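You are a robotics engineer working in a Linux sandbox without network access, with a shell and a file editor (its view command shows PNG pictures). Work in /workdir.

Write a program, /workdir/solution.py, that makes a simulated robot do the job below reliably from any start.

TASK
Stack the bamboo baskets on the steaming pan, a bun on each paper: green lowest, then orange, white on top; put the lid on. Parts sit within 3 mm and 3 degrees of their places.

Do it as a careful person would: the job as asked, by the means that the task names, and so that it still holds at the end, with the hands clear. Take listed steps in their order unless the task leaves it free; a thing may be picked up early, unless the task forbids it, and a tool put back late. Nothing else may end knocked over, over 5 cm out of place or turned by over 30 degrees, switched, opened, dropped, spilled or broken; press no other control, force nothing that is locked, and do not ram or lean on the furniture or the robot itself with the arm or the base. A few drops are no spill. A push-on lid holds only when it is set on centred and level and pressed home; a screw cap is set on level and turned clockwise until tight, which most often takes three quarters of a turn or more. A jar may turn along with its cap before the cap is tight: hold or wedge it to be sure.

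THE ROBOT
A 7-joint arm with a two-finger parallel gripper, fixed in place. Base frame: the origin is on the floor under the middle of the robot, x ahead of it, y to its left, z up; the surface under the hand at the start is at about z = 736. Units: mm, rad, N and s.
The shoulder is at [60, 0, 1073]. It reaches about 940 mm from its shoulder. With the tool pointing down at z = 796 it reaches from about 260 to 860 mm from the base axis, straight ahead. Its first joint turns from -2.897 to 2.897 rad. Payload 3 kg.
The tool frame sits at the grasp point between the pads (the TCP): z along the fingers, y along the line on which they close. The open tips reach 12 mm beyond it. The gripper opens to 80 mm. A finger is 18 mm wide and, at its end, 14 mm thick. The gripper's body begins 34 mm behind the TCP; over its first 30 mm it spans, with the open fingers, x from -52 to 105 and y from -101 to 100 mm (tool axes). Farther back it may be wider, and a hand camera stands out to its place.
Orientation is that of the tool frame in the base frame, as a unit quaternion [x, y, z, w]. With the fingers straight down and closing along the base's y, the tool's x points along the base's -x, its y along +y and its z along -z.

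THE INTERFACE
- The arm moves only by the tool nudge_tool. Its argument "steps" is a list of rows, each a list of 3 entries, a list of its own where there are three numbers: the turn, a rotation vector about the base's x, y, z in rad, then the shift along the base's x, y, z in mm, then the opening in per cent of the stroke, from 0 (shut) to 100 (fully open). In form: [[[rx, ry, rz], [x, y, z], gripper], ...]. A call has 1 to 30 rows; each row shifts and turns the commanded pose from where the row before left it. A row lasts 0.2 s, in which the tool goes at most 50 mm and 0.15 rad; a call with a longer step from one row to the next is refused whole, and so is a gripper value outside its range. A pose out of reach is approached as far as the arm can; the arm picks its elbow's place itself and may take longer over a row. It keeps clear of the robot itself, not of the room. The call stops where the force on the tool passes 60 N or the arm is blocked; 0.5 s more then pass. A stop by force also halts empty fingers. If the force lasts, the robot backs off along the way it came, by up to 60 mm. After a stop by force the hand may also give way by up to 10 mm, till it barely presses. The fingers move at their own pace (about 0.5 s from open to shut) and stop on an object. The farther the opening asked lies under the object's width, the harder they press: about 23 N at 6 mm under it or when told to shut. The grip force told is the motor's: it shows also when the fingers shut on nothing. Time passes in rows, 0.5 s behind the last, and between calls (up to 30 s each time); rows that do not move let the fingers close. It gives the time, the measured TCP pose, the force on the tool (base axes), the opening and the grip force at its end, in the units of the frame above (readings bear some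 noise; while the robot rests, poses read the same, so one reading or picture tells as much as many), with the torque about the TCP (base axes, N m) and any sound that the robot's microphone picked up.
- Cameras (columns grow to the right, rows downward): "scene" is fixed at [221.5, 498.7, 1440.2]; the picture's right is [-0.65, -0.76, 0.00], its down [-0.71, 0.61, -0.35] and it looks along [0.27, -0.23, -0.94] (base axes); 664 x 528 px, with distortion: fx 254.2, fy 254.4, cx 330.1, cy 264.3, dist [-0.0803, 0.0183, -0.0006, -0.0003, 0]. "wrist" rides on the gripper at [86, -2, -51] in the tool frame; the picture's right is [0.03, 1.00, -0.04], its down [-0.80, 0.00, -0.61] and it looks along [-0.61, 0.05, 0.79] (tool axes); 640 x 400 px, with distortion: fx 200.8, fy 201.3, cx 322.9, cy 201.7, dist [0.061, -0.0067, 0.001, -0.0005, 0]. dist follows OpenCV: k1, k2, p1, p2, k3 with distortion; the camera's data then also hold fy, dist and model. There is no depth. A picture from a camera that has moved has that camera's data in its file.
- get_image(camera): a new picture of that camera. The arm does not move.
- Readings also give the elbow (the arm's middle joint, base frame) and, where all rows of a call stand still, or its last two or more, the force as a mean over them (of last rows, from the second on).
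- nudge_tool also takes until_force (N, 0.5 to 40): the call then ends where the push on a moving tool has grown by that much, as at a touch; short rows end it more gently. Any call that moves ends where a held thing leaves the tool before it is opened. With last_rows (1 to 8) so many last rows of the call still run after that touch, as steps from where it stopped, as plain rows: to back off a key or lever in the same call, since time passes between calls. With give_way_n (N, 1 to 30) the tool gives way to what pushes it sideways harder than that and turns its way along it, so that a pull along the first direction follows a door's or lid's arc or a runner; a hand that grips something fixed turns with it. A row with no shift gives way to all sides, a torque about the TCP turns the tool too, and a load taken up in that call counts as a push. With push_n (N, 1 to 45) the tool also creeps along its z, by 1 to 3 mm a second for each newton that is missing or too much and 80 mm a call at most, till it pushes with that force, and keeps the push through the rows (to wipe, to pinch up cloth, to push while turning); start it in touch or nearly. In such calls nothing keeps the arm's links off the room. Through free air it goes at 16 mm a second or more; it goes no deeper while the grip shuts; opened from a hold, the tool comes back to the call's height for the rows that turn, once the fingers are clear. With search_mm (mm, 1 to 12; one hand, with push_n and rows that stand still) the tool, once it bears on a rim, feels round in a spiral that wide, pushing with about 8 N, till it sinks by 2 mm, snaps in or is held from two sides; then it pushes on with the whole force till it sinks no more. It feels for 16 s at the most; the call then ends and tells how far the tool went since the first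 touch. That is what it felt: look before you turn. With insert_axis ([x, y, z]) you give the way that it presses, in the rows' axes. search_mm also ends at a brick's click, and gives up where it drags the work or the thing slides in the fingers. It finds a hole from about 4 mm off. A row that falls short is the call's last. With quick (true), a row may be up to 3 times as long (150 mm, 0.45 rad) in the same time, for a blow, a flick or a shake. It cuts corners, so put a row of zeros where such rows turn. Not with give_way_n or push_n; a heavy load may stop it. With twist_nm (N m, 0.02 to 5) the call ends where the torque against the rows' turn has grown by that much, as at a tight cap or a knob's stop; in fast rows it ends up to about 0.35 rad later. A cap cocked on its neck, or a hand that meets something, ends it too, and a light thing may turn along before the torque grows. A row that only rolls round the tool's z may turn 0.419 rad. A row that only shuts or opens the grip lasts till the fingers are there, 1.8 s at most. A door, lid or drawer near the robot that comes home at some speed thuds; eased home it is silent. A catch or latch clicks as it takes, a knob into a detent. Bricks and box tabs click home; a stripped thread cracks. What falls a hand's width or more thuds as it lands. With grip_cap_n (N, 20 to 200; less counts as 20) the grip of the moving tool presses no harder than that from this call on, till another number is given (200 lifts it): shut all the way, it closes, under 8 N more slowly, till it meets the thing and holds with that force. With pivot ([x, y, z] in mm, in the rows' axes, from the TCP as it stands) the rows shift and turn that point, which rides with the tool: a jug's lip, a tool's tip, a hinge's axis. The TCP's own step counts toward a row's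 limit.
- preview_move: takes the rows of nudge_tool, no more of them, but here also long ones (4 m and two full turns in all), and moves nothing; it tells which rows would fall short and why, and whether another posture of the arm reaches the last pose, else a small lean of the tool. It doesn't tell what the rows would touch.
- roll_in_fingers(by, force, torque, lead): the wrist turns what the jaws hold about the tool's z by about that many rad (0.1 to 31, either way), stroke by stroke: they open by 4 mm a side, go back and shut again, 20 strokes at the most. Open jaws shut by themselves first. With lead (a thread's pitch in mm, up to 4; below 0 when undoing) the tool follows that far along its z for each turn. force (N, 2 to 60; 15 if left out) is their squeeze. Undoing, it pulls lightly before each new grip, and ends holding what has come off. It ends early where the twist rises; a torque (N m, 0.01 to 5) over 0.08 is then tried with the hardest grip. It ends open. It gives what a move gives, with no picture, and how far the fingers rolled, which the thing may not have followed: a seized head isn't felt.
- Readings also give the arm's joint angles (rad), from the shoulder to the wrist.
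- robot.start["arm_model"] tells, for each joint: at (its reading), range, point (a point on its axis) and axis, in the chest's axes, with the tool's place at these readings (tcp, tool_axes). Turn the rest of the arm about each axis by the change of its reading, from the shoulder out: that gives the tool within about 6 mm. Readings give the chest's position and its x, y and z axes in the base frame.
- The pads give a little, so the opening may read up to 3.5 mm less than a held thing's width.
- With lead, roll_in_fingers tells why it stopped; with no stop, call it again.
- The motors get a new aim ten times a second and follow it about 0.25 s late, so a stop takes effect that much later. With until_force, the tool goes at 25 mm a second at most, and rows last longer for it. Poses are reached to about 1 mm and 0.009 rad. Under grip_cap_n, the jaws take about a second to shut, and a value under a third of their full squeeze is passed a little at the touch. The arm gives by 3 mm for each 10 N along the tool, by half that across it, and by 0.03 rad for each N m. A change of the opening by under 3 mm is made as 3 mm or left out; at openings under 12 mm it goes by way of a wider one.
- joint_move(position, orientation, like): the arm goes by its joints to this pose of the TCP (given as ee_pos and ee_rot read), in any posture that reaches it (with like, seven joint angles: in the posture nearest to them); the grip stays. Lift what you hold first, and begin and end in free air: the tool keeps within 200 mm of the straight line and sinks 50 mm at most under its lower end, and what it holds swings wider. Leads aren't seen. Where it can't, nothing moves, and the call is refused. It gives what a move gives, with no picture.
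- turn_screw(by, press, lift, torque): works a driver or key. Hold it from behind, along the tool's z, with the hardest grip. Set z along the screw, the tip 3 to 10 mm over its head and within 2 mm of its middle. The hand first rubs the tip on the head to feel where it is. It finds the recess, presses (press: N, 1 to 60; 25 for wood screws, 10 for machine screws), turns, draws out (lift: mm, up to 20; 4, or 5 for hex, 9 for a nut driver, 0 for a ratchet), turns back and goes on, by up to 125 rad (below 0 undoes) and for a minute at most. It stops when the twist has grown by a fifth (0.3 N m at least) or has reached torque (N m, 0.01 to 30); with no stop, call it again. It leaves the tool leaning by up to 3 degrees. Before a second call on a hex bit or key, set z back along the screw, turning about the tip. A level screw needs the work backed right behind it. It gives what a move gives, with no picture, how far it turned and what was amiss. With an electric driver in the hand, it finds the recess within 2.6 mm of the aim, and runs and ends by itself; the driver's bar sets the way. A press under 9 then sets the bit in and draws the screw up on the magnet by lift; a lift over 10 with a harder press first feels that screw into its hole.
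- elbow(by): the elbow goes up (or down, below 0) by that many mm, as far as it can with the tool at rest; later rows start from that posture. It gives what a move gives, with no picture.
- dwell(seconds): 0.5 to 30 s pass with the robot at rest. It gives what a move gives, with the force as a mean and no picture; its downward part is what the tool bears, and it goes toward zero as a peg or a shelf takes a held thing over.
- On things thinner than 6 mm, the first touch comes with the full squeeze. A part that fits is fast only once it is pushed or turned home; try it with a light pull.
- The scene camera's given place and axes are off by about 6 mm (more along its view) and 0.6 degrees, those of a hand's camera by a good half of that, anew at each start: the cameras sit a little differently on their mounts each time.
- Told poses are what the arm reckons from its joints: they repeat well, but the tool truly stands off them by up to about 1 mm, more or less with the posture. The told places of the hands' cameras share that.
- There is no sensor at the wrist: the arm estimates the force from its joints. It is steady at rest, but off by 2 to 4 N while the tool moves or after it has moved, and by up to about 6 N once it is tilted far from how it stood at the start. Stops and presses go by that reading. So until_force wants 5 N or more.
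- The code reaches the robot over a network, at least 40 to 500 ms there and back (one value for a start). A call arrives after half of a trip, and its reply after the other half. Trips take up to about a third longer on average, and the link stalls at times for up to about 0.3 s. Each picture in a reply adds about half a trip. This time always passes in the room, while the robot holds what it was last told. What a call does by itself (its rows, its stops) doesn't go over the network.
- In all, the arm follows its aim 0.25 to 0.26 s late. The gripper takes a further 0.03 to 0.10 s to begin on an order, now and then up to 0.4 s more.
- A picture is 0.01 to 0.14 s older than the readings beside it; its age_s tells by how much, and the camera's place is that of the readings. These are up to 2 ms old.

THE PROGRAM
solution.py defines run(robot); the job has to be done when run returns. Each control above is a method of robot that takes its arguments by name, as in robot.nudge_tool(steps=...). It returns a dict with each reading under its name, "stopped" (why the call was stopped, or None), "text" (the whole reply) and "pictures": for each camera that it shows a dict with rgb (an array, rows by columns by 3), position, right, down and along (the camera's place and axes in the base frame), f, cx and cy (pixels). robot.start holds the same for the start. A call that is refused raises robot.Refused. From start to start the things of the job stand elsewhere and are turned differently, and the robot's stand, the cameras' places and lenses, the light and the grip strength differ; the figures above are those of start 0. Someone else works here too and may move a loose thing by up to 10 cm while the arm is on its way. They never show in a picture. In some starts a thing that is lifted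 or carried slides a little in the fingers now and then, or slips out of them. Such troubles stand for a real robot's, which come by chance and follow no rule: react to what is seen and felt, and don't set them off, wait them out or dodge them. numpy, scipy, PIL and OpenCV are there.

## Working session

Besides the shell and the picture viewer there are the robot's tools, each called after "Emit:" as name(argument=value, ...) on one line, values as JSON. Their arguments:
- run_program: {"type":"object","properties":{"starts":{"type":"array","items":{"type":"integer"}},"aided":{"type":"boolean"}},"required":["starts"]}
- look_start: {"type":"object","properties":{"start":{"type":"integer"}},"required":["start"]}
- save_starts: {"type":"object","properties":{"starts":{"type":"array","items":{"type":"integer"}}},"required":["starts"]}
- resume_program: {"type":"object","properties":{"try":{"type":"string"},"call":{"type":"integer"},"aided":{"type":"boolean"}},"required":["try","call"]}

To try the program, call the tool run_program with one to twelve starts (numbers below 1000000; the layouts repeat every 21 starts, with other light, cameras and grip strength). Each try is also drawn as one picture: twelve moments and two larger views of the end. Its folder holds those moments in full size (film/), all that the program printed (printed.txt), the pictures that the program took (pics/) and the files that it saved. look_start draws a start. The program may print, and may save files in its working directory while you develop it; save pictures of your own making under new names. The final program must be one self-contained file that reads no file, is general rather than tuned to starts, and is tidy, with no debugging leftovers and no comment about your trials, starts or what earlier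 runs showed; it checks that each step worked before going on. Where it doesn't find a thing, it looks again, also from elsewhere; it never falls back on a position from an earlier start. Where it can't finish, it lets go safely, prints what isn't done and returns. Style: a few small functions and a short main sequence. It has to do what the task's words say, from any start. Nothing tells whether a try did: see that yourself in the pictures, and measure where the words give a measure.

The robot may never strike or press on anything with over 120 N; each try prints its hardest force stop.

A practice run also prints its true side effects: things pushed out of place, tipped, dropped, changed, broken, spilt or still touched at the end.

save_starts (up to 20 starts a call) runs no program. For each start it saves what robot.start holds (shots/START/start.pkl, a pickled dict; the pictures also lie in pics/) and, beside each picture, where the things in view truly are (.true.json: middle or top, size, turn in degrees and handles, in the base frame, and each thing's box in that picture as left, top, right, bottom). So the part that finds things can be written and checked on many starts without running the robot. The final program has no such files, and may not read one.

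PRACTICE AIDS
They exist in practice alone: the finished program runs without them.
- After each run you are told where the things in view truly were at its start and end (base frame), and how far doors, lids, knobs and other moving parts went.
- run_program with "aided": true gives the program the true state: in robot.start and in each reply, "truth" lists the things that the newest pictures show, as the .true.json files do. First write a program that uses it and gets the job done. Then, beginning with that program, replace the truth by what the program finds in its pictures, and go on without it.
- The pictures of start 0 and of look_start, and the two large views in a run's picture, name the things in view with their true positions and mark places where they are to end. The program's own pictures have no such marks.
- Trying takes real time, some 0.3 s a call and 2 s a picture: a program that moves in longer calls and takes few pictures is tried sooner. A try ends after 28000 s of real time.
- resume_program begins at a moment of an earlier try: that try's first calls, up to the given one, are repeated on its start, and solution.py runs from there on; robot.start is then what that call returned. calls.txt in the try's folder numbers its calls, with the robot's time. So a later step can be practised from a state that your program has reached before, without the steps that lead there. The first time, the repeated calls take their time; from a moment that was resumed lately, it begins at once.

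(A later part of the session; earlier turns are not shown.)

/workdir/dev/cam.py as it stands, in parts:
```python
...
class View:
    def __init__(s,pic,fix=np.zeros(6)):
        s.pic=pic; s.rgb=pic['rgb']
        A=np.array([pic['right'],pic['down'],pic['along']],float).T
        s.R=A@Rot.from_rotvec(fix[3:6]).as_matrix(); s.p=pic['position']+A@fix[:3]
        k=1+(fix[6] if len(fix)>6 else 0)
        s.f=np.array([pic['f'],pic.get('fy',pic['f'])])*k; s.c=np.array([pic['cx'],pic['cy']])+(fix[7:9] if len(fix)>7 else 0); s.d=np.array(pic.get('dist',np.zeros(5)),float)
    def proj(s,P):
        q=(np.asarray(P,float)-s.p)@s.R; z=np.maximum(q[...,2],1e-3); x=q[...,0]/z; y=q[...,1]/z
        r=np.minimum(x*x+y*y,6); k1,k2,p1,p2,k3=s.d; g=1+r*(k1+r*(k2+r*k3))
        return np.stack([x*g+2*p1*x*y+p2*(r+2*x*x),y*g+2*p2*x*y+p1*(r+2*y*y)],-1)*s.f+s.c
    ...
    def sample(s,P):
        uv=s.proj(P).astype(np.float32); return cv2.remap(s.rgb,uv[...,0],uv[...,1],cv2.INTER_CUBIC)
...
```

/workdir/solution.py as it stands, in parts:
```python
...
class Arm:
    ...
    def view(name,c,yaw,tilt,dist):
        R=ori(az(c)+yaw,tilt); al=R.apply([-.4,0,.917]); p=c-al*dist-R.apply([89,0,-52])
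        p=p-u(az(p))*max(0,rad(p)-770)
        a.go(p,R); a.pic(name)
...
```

View /workdir/dev/v1.png

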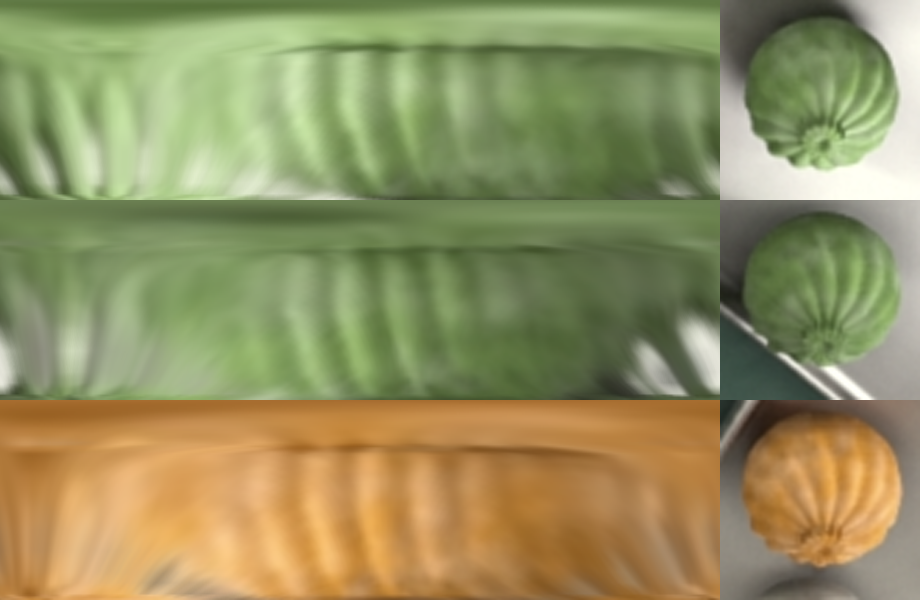

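```bash
cd /workdir; cat > dev/f.py <<'E'
from cam import *
fix=np.load('dev/fix0.npy')
L=pickle.load(open('runs/003_start0/log.pkl','rb'))
v=View(L[1][1]['pictures']['wrist'],fix); g=np.log(v.rgb.astype(float).mean(2)+10); print(v.p)
s=.978; a=np.linspace(0,2*np.pi,120,endpoint=False)
prof=lambda r:np.interp(r,[0,4,5,8,10,12,14,16,17,18,18.5],[30,30,27,25.5,24.3,23,21.3,19,17.5,15,11])
def ring(c,r):
    uv=v.proj(c+s*np.c_[r*np.cos(a),r*np.sin(a),0*a+prof(r)]); return np.fft.rfft(ndi.map_coordinates(g,[uv[:,1],uv[:,0]],order=1))/60
for c in ([627,253],[697,230],[664,301],[665,190],[724,158],[714,291]):
    c=np.array(c+[739.8]); D=[np.array([x,y,0]) for x in np.arange(-2,2,.2) for y in np.arange(-2,2,.2)]
    S=np.array([sum(abs(ring(c+d,r)) for r in (8,10,12,14)) for d in D]); print(S.max(0)[11:17],[D[i][:2] for i in S.argmax(0)[13:15]])
    n=S.max(0)[11:17].argmax()+11; d=D[S[:,n].argmax()]; h=np.array([ring(c+d,r)[n] for r in range(6,18)]); print('  ',n,abs(h)*100,np.angle(h/h[5]))
E
python3 dev/f.py
```

```text
[678.82 222.66 944.  ]
[0.21 0.29 0.32 0.34 0.25 0.17] [array([-0., -2.]), array([-0.4, -0.8])]
   14 [ 3.62  5.09  6.04  6.83  8.03  9.62 10.56 10.06  9.05  9.08  9.61  7.59] [ 0.63  0.53  0.45  0.36  0.24  0.   -0.35 -0.75 -1.26 -1.75 -2.13 -2.51]
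[0.17 0.18 0.19 0.18 0.14 0.1 ] [array([ 0.2, -0.2]), array([-0.6,  0.8])]
   13 [1.59 2.22 2.74 3.4  4.5  5.63 6.08 5.83 5.85 5.93 5.63 4.98] [ 0.49  0.68  0.6   0.56  0.33  0.   -0.4  -0.8  -1.16 -1.47 -1.91 -2.41]
[0.19 0.19 0.18 0.16 0.14 0.11] [array([ 0.4, -0.2]), array([-1. ,  0.2])]
   12 [0.44 1.21 2.25 3.64 4.91 5.75 5.82 5.77 5.72 5.02 2.82 1.26] [ 1.6   1.35  1.05  0.75  0.39  0.   -0.36 -0.73 -0.97 -1.38 -2.1   2.76]
[0.16 0.18 0.2  0.2  0.15 0.1 ] [array([ 0.8, -1. ]), array([-0.2, -0.2])]
   14 [1.74 2.43 2.97 3.5  4.37 5.67 6.79 6.45 5.93 6.24 6.97 6.34] [ 0.6   0.48  0.4   0.31  0.18 -0.   -0.25 -0.63 -1.13 -1.59 -2.03 -2.71]
[0.22 0.24 0.3  0.31 0.22 0.17] [array([ 1.4, -0.6]), array([0.8, 0.4])]
   14 [3.25 4.9  6.58 7.5  8.3  9.23 9.31 8.2  6.81 6.65 5.9  3.61] [ 0.45  0.45  0.43  0.32  0.18  0.   -0.25 -0.53 -0.93 -1.29 -1.67 -2.12]
[0.21 0.25 0.32 0.3  0.25 0.16] [array([-0. , -0.4]), array([-0.8,  0.6])]
   13 [ 2.36  3.94  5.24  6.64  8.84 10.03 10.23  9.12  8.01  7.82  6.48  3.08] [ 0.75  0.65  0.55  0.46  0.27 -0.   -0.36 -0.72 -1.13 -1.54 -1.97 -2.66]
```

```bash
cd /workdir; cat > dev/h.py <<'E'
from cam import *
out=[]
for i,ax,at in ((2,'x',0),(8,'x',0),(20,'x',0),(17,'x',0),(11,'y',88),(7,'y',-45)):
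    s=pickle.load(open(f'shots/{i}/start.pkl','rb')); v=View(s['pictures']['scene']); R=Rot.from_quat(s['ee_rot']).as_matrix(); p=np.array(s['ee_pos'])
    A,Z=np.meshgrid(np.arange(-120,120,.5),np.arange(-160,20,.5))
    P=np.stack([A,A*0+at,Z] if ax=='x' else [A*0+at,A,Z],-1)
    im=(255*(v.sample(P@R.T+p)[...,::-1]/255.)**.6).astype(np.uint8); im[::40,::4]=(0,255,255); im[::4,::40]=(0,255,255); im[320]=(0,0,255); im[:,240]=(0,0,255); out.append(im)
cv2.imwrite('dev/v1.png',np.vstack([np.hstack(out[:3]),np.hstack(out[3:])]))
E
python3 dev/h.py
```

```text
(no output)
```

View /workdir/dev/v1.png

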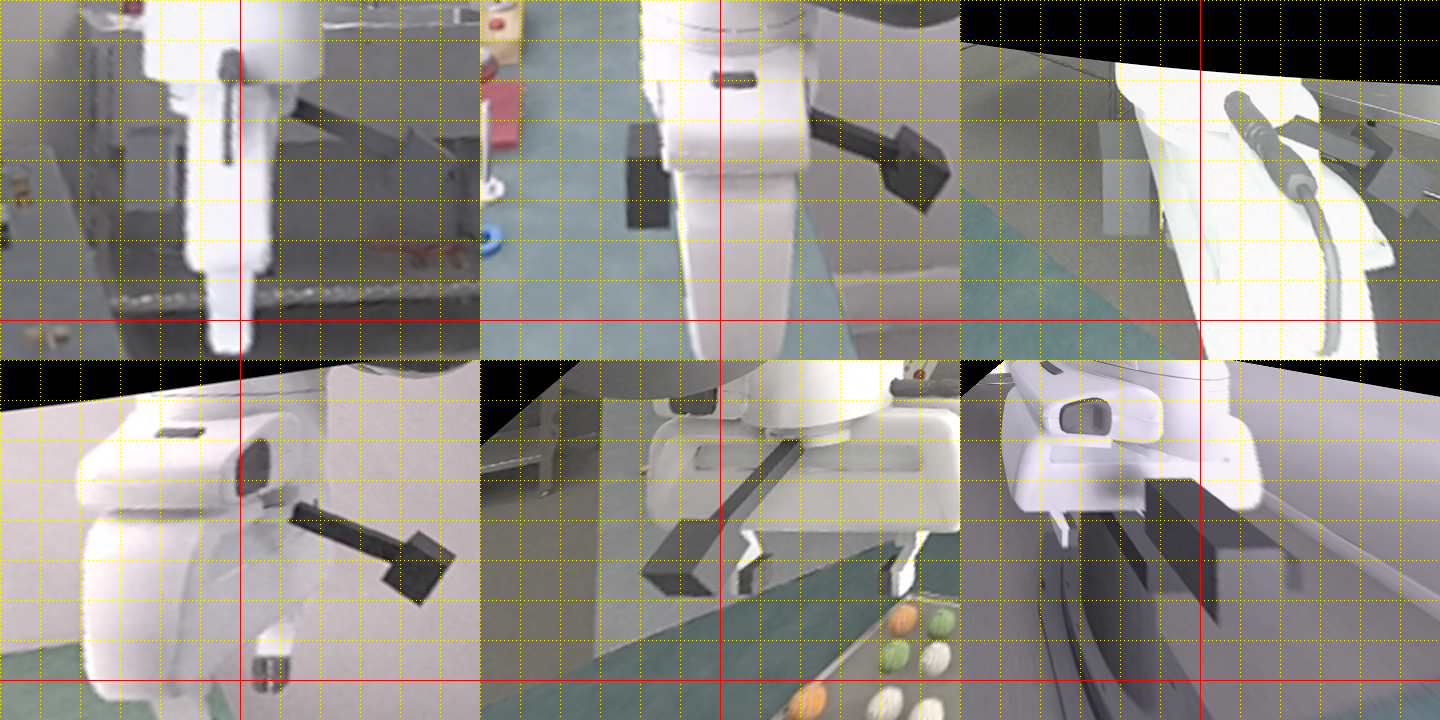

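```bash
cd /workdir; cat > dev/vis.py <<'E'
"""Stacks three bamboo baskets with buns on the steaming pan and puts the lid on.

Lengths are in mm, angles in rad. The shapes are those of a kit of nominal size. The kit's
real scale, the table's height and the hand camera's mounting error are measured on the pan.
"""
from dataclasses import dataclass, field, replace

import cv2
import numpy as np
from numpy.linalg import norm
from scipy import ndimage
from scipy.optimize import least_squares
from scipy.spatial import cKDTree
from scipy.spatial.transform import Rotation

LAYERS = ("green", "orange", "white")
PROFILES = {  # the (radius, height) of circles on each kind of thing
    "pan": [(80, 0), (80, 30), (86, 58), (68, 64)],
    "basket": [(75, 0.5), (74.5, 22), (75, 44), (68.5, 50), (65, 50), (65, 42), (65, 34), (65, 24)],
    "lid": [(75, 0.5), (75, 18), (55, 23), (35, 27), (12, 52), (9, 55)],
    "bun": [(14, 1), (17.3, 5), (18.5, 10), (18, 15), (16, 19), (12, 23), (4, 30)],
}
HOLES = np.concatenate([18 * k * np.exp(2j * np.pi * np.arange(6 * k) / (6 * k)) for k in (1, 2, 3)])
PAPERS = np.array([[36 * np.cos(a), 36 * np.sin(a), 12] for a in np.radians([90, 210, 330])])
PAPER_RADIUS, BUN_RADIUS, BUN_MIDDLE = 22, 18.5, 11
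PLATE_HEIGHT, FLOOR_HEIGHT, BASKET_PITCH, TRAY_FLOOR = 58, 12, 44, 4
ROUGH_TABLE = 738
UP = np.array([0.0, 0.0, 1.0])


# ---------------------------------------------------------------- geometry

def turn(vector):
    return Rotation.from_rotvec(vector).as_matrix()


def heading(angle):
    return np.stack([np.cos(angle), np.sin(angle), np.zeros_like(angle)], -1)


def circle(radius, height, count):
    return radius * heading(np.arange(count) * 2 * np.pi / count) + height * UP


def grid(centre, half, step):
    """A square of level points around the centre."""
    x, y = np.mgrid[-half:half + step:step, -half:half + step:step]
    return np.stack([x, y, 0 * x], -1) + centre


def apart(a, b):
    """The distance as seen from above."""
    return norm((np.asarray(a) - b)[..., :2], axis=-1)


@dataclass(eq=False)
class Thing:
    kind: str
    pos: np.ndarray  # the middle of its foot
    scale: float
    rot: np.ndarray = field(default_factory=lambda: np.eye(3))
    colour: str = ""
    support: float = 0.0  # the share of its edges that the last picture bore out

    def at(self, points):
        return self.pos + self.scale * np.asarray(points, float) @ self.rot.T

    def surface(self):
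        count = 48 if self.kind == "bun" else 96
        return self.at(np.concatenate([circle(r, z, count) for r, z in PROFILES[self.kind]]))

    @property
    def tilt(self):
        return np.arccos(min(self.rot[2, 2], 1.0))


def hand_boxes(opening):
    """The lower and upper corners of boxes that enclose the hand, in tool axes; fingers first."""
    gap = opening / 2
    finger = [([-9, gap, -7], [9, gap + 15, 12.2]), ([-10, gap, -14], [10, gap + 20, -7]),
              ([-10.5, gap, -34], [10.5, gap + 26, -14])]
    other = [([a[0], -b[1], a[2]], [b[0], -a[1], b[2]]) for a, b in finger]
    body = [([-21, -102, -110], [21, 102, -34]), ([-54, -25, -110], [-21, 25, -45]),
            ([72, -22, -110], [118, 22, -46]), ([21, -12, -110], [72, 12, -68]),
            ([-50, -95, -260], [50, 95, -100])]
    return np.array(finger + other + body, float)


# ---------------------------------------------------------------- seeing

class View:
    """A picture with its camera model; mount is the camera's shift and turn in its own axes."""

    def __init__(self, picture, mount):
        axes = np.array([picture["right"], picture["down"], picture["along"]], float).T
        self.picture = picture
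        self.pos = picture["position"] + axes @ mount[:3]
        self.rot = axes @ turn(mount[3:])
        self.focal = np.array([picture["f"], picture.get("fy", picture["f"])])
        self.centre = np.array([picture["cx"], picture["cy"]])
        self.dist = np.array(picture.get("dist", np.zeros(5)), float)
        self.rgb = picture["rgb"].astype(np.float32)
        self.clear = np.ones(self.rgb.shape[:2], np.float32)

    def project(self, points):
        local = (points - self.pos) @ self.rot
        x, y = np.moveaxis(local[..., :2] / np.maximum(local[..., 2:], 1.0), -1, 0)
        k1, k2, p1, p2, k3 = self.dist
        r2 = np.minimum(x * x + y * y, 5.0)
        gain = 1 + r2 * (k1 + r2 * (k2 + r2 * k3)) + 2 * np.clip(p1 * y + p2 * x, -0.1, 0.1)
        return np.stack([x * gain + p2 * r2, y * gain + p1 * r2], -1) * self.focal + self.centre

    def rays(self, pixels):
        bent = ((pixels - self.centre) / self.focal).reshape(-1, 1, 2)
        flat = cv2.undistortPoints(bent, np.eye(3), self.dist)[:, 0]
        return np.c_[flat, np.ones(len(flat))] @ self.rot.T

    @staticmethod
    def read(image, pixels):
        table = pixels.astype(np.float32).reshape(len(pixels), -1, 2)
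        return cv2.remap(image, table, None, cv2.INTER_LINEAR).reshape(pixels.shape[:-1] + image.shape[2:])

    def colours(self, points):
        return self.read(self.rgb, self.project(points))

    def shows(self, points):
        return self.read(self.clear, self.project(points)) > 0.99

    def without(self, solids):
        """The same view with these convex solids, each given by points, masked out."""
        masked = object.__new__(View)
        masked.__dict__.update(self.__dict__, clear=self.clear.copy())
        for points in solids:
            hull = cv2.convexHull(np.round(self.project(points)).astype(np.int32))
            cv2.fillConvexPoly(masked.clear, hull, 0)
            cv2.polylines(masked.clear, [hull], True, 0, 3)
        return masked


def warmth(rgb):
    """High on bamboo; about zero or below on paper, metal and the table."""
    return (rgb[..., 0] - rgb[..., 2]) / (rgb[..., 0] + rgb[..., 2] + 20)


def peaks(score, least, size):
    """The indices of the local maxima over a least value, best first."""
    found = np.argwhere((score == ndimage.maximum_filter(score, size)) & (score > least))
    return sorted(map(tuple, found), key=lambda index: -score[index])


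def meeting_point(origin_a, ray_a, origin_b, ray_b):
    """The point of ray b that is nearest to ray a, and by how much the rays miss."""
    a, b = np.linalg.lstsq(np.c_[ray_a, -ray_b], origin_b - origin_a, rcond=None)[0]
    return origin_b + b * ray_b, norm(origin_a + a * ray_a - origin_b - b * ray_b)


def dark_spots(view, centre, half, step):
    """Spots like the pan's holes in a level square, as complex numbers x + iy."""
    points = grid(centre, half, step)
    grey = view.colours(points).mean(-1)
    plain = cv2.morphologyEx(grey, cv2.MORPH_CLOSE, np.ones((int(11 / step) | 1,) * 2))
    depth = plain - grey
    dark = (depth > 0.15 * plain + 5) & (depth > 0.5 * ndimage.maximum_filter(depth, int(9 / step)))
    _, _, stats, middles = cv2.connectedComponentsWithStats(dark.astype(np.uint8))
    sizes = stats[:, 2:4] * step
    xy = points[0, 0, :2] + step * middles[(sizes.min(1) > 3.5) & (sizes.max(1) < 13), ::-1]
    return xy[:, 0] + 1j * xy[:, 1]


def see_pan(view, centre, half, step):
    """The pan whose plate is as high as the centre, and its holes that were seen; else None."""
    spots = dark_spots(view, centre, half, step)
    tree = cKDTree(np.c_[spots.real, spots.imag])
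    a, b = spots[tree.query_pairs(44, output_type="ndarray")].T
    guesses = ((a + b)[:, None] / 2 + (a - b)[:, None] / 36 * HOLES)[abs(a - b) > 29]
    if not len(guesses):
        return None
    misses, nearest = tree.query(np.stack([guesses.real, guesses.imag], -1))
    best = np.minimum(misses, 4).sum(1).argmin()
    hit = misses[best] < 4
    if hit.sum() < 24:
        return None
    holes = spots[nearest[best, hit]]
    spin, middle = np.polyfit(HOLES[hit], holes, 1)
    pan = Thing("pan", np.array([middle.real, middle.imag, centre[2] - PLATE_HEIGHT * abs(spin)]),
                abs(spin), turn(np.angle(spin) * UP))
    return pan, np.c_[holes.real, holes.imag, np.full(len(holes), centre[2])]


def fit_mount(pan, sightings):
    """The camera's mounting error, the pan and the misfit in px, from (picture, holes' pixels) pairs."""
    def moved(x):
        return replace(pan, pos=pan.pos + x[6:9], scale=pan.scale + x[9], rot=turn(x[10] * UP) @ pan.rot)

    def errors(x):
        holes = moved(x).at(np.c_[HOLES.real, HOLES.imag, np.full(len(HOLES), PLATE_HEIGHT)])
        rows = [x[:3] / 4, x[3:6] / 0.01]
        for picture, pixels in sightings:
            expected = View(picture, x[:6]).project(holes)
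            shift = np.median(pixels - expected[cKDTree(expected).query(pixels)[1]], axis=0)
            rows.append((pixels - expected[cKDTree(expected + shift).query(pixels)[1]]).ravel())
        return np.concatenate(rows)

    result = least_squares(errors, np.zeros(11), x_scale="jac", loss="soft_l1", f_scale=0.5)
    return result.x[:6], moved(result.x), np.percentile(abs(result.fun), 90)


def in_open(view, basket, points):
    """Which points in a basket the camera sees over its rim."""
    eye, local = ((p - basket.pos) @ basket.rot / basket.scale for p in (view.pos, points))
    crossing = local + (eye - local) * (50 - local[..., 2:]) / (eye[2] - local[..., 2:])
    return (norm(crossing[..., :2], axis=-1) < 63) & view.shows(points)


def turned_to_papers(view, basket):
    """The basket turned about its axis so that its papers lie where the picture is white."""
    discs = (PAPERS[:, None] + np.r_[circle(10, 0, 8), circle(19, 0, 24)]).reshape(-1, 3)

    def whiteness(guess):
        points = guess.at(discs)
        rgb = view.colours(points)
        return ((np.clip((0.12 - warmth(rgb)) * 12, -1, 1) - (rgb[:, 0] < 60)) * in_open(view, guess, points)).sum()

    turns = np.radians(sorted(range(-60, 60, 3), key=abs))
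    return max((replace(basket, rot=basket.rot @ turn(a * UP)) for a in turns), key=whiteness)


def model_edges(view, thing):
    """The visible points on a thing's outline and papers, with normals in the picture that lead off it."""
    def normals(points):
        pixels = view.project(points)
        along = np.roll(pixels, 1, 0) - np.roll(pixels, -1, 0)
        across = along[:, ::-1] * [1, -1] / (norm(along, axis=1, keepdims=True) + 1e-9)
        return across * np.sign((across * (pixels - pixels.mean(0))).sum(1, keepdims=True))

    surface = thing.surface()
    outline = surface[cv2.convexHull(view.project(surface).astype(np.float32), returnPoints=False)[:, 0]]
    edges = [np.c_[outline, normals(outline)][view.shows(outline)]]
    if thing.kind == "basket":
        for paper in PAPERS:
            rim = thing.at(paper + circle(PAPER_RADIUS, 0, 30))
            edges.append(np.c_[rim, -normals(rim)][in_open(view, thing, rim)])
    return np.hsplit(np.concatenate(edges), [3])


def picture_edges(view, pixels, normals, reach, bamboo):
    """How far along each normal the picture has an edge, and whether it has one."""
    steps = np.arange(-reach - 1.5, reach + 1.6, 0.5)
    line = pixels[:, None] + normals[:, None] * steps[:, None]
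    strip = view.read(view.rgb, line)
    if bamboo and reach > 2.5:
        slope = -ndimage.gaussian_filter1d(np.clip(warmth(strip), 0, 0.22), 2, axis=1, order=1) / 0.006
    elif bamboo:
        slope = -ndimage.gaussian_filter1d(strip[..., 0] - strip[..., 2], 1.2, axis=1, order=1) / 2
    else:
        slope = norm(ndimage.gaussian_filter1d(strip, 1.2, axis=1, order=1) @ (2.5 * np.eye(3) - 0.5), axis=-1) / 2.5
    slope = slope * ndimage.minimum_filter1d(view.read(view.clear, line) > 0.99, 7, axis=1)
    best = (slope * np.exp(-0.5 * (steps / reach) ** 2))[:, 2:-2].argmax(1) + 2
    rows = np.arange(len(best))
    best = best + np.argmax([slope[rows, best + k] for k in (-1, 0, 1)], axis=0) - 1
    before, top, after = (slope[rows, best + k] for k in (-1, 0, 1))
    fine = np.clip((after - before) / np.maximum(2 * top - before - after, 1e-6), -1, 1)
    return steps[best] + 0.25 * fine, top > np.maximum(1, np.maximum(before, after))


def fit(view, thing, slack=8, free=False):
    """The thing moved by up to about slack onto its edges in the picture: level, or also free to rise and tilt."""
    used = [0, 1] + [2, 3, 4] * free + [5] * (thing.kind == "basket")
    reach = max(slack * view.focal[0] / norm(thing.pos - view.pos), 2.0)
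    for reach in np.maximum(reach * np.array([1, 0.7, 0.4, 0.2, 0, 0]), 2.0):
        points, normals = model_edges(view, thing)
        if len(points) < 16:
            return replace(thing, support=0.0)
        pixels = view.project(points)
        offsets, found = picture_edges(view, pixels, normals, reach, thing.kind != "bun")
        motions = [*np.eye(3), *(np.cross(axis, points - thing.pos) / 60 for axis in np.eye(3))]
        rates = np.array([((view.project(points + motions[k]) - pixels) * normals).sum(1) for k in used]).T
        change = np.zeros(6)
        for spread in reach * np.array([1, 0.5, 0.3, 0.3, 0.3]):
            weighted = rates.T * found / (1 + ((offsets - rates @ change[used]) / spread) ** 2) ** 2
            change[used] = np.linalg.solve(weighted @ rates + 0.05 * np.eye(len(used)), weighted @ offsets)
        thing = replace(thing, pos=thing.pos + change[:3], rot=turn(change[3:] / 60) @ thing.rot,
                        support=np.mean(found & (abs(offsets - rates @ change[used]) < 1.2)))
    return thing


def see_bamboo(view, centre, half, scale):
    """The baskets and lids that stand as high as the centre, in a square around it."""
    points = grid(centre + 30 * UP, half, 4)
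    room = 4 * ndimage.distance_transform_edt(ndimage.binary_fill_holes(warmth(view.colours(points)) > 0.1))
    things = []
    for index in peaks(ndimage.gaussian_filter(room, 1.5), 45, 15):
        foot = points[index] - 30 * UP
        basket = fit(view, Thing("basket", foot, scale), 25)
        basket = fit(view, turned_to_papers(view, basket))
        lid = fit(view, Thing("lid", foot, scale), 25)
        top = lid.at(np.concatenate([circle(r, 25, 40) for r in (25, 35, 45, 55)]))
        red = view.colours(top)[view.shows(top), 0]
        even = len(red) > 80 and np.percentile(red, 6) > 0.68 * np.percentile(red, 90)
        best = lid if even else basket
        if best.support > 0.6 and all(apart(best.pos, other.pos) > 60 for other in things):
            things.append(best)
    return things


def pleats(view, bun):
    """How strongly the picture shows pleats that run to the bun's top, and the share of its texture that they are."""
    radii, heights = np.arange(7, 17), [26, 25.5, 25, 24.3, 23.7, 23, 22.2, 21.3, 20.2, 19]
    twists = [0.043, 0.036, 0.028, 0.017, 0, -0.024, -0.053, -0.086, -0.12, -0.15]
    rings = np.array([circle(r, z, 96) @ turn(t * UP).T for r, z, t in zip(radii, heights, twists)])
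    waves = np.fft.rfft(np.log(view.colours(bun.at(rings)).mean(-1) + 10))[:, 9:20] / 48
    strength = norm(waves.mean(0))
    return strength, strength ** 2 * len(waves) / (norm(waves) ** 2 + 1e-9)


def bun_colour(rgb):
    red, green, blue = rgb + 5
    if green > 1.1 * red and green > 1.25 * blue:
        return "green"
    return "orange" if red > 1.5 * blue and red > 1.15 * green else "white"


def see_buns(view, centre, half, scale):
    """The buns that stand about as high as the centre, in a square around it."""
    middles = grid(centre + BUN_MIDDLE * scale * UP, half, 2.5)
    sight = middles - view.pos
    side = np.cross(sight, [1, 0, 0])
    axes = [a / norm(a, axis=-1, keepdims=True) for a in (side, np.cross(sight, side))]
    spokes = np.stack([x * axes[0] + y * axes[1] for x, y, _ in circle(1, 0, 24)], 2)
    inner, outer = (view.project(middles[:, :, None] + (17.7 * scale + d) * spokes) for d in (-2.5, 2.5))
    inside, outside = (np.log(view.read(view.rgb, pixels) + 15) for pixels in (inner, outer))
    contrast = norm((inside - outside) @ (2.5 * np.eye(3) - 0.5), axis=-1) * view.read(view.clear, outer)
    mottling = norm((inside - inside.mean(-1, keepdims=True)).std(2), axis=-1)
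    score = (contrast / (contrast + 0.3)).mean(2) - mottling
    buns = []
    for index in peaks(score, 0.3, 5)[:40]:
        bun = fit(view, Thing("bun", middles[index] - BUN_MIDDLE * scale * UP, scale), 3)
        strength, share = pleats(view, bun)
        bun.dbg = (score[index], bun.support, strength, share)
        bun.colour = bun_colour(np.median(view.colours(bun.at(circle(10, 24, 24))), axis=0))
        buns.append(bun)
    return buns
E
cat > dev/t1.py <<'E'
import pickle,glob,time,sys
from vis import *
np.set_printoptions(precision=2,suppress=True,linewidth=200)
cal={}
for f in sorted(glob.glob('runs/006*/log.pkl')):
    L=pickle.load(open(f,'rb')); T=L[0][1]['truth']; P=[(n,r['pictures']['wrist']) for n,r,l in L[1:]]
    t=time.time(); out=[]
    for p in [L[0][1]['pictures']['scene']]+[p for n,p in P if n=='survey']:
        r=see_pan(View(p,np.zeros(6)),np.array([450,0,796.]),750,1.5); out.append(None if r is None else (len(r[1]),round(float(apart(r[0].pos,T[0]['centre'])),1)))
        if r: pan=r[0]
    t1=time.time(); S=[]
    for n,p in P:
        if n=='pan':
            v=View(p,np.zeros(6)); r=see_pan(v,pan.at([0,0,58]),100,.5); S.append((p,v.project(r[1]))); out.append(len(r[1]))
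            if len(S)==1: pan=r[0]
    m,pan,e=fit_mount(pan,S); cal[f]=(m,pan)
    print(f[9:16],out,m[:3],pan.at([0,0,32])-T[0]['centre'],'%.3f %.3f'%(pan.scale,(T[0]['size'][0]+T[1]['size'][0])/322),'%.2f'%e,'%.1f %.1f'%(t1-t,time.time()-t1))
pickle.dump(cal,open('dev/cal.pkl','wb'))
E
python3 dev/t1.py
```

```text
start10 [(36, 6.3), (36, 5.3), (36, 1.5), (36, 7.8), 36, 36, 36, 36, 36] [-0.83  1.84  1.3 ] [-0.06 -0.65  0.49] 1.006 1.000 0.13 0.5 0.4
start13 [(36, 7.3), (36, 7.3), (36, 6.6), (36, 6.3), 36, 36, 36, 36, 36] [2.34 0.4  3.54] [0.38 0.32 0.01] 1.065 1.053 0.19 0.5 0.3
start17 [(36, 11.1), (36, 10.9), (36, 9.5), (36, 7.4), 36, 36, 36, 36, 36] [ -8.59 -35.21  85.38] [ 1.15  2.15 15.64] 0.576 0.941 8.00 0.4 0.4
start22 [(36, 19.4), (36, 5.8), (36, 1.8), (36, 8.4), 36, 36, 36, 36, 36] [-1.04 -0.31 -4.54] [ 0.84 -0.56  0.05] 1.012 1.019 0.21 0.5 0.4
start23 [(36, 7.9), (36, 8.7), (36, 7.7), (36, 9.6), 36, 36, 36, 36, 36] [0.31 1.34 1.46] [-1.21  0.12 -0.64] 0.954 0.929 0.25 0.5 0.3
start24 [(36, 24.2), (36, 19.5), (36, 10.2), (36, 20.0), 36, 36, 36, 36, 36] [-1.33 -2.82  6.06] [-0.13 -1.29 -0.44] 1.090 1.081 0.14 0.5 0.5
start28 [(36, 23.3), (36, 4.0), (36, 2.8), (36, 6.8), 36, 36, 36, 36, 36] [-3.69  0.92  0.66] [-0.58 -0.59  0.53] 1.074 1.078 0.15 0.5 0.3
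start6/ [(36, 4.4), (36, 4.1), (33, 2.7), (36, 3.5), 36, 36, 36, 36, 36] [-0.67 -2.23 -0.62] [-1.2   0.36  0.09] 1.046 1.047 0.18 0.4 0.3
```

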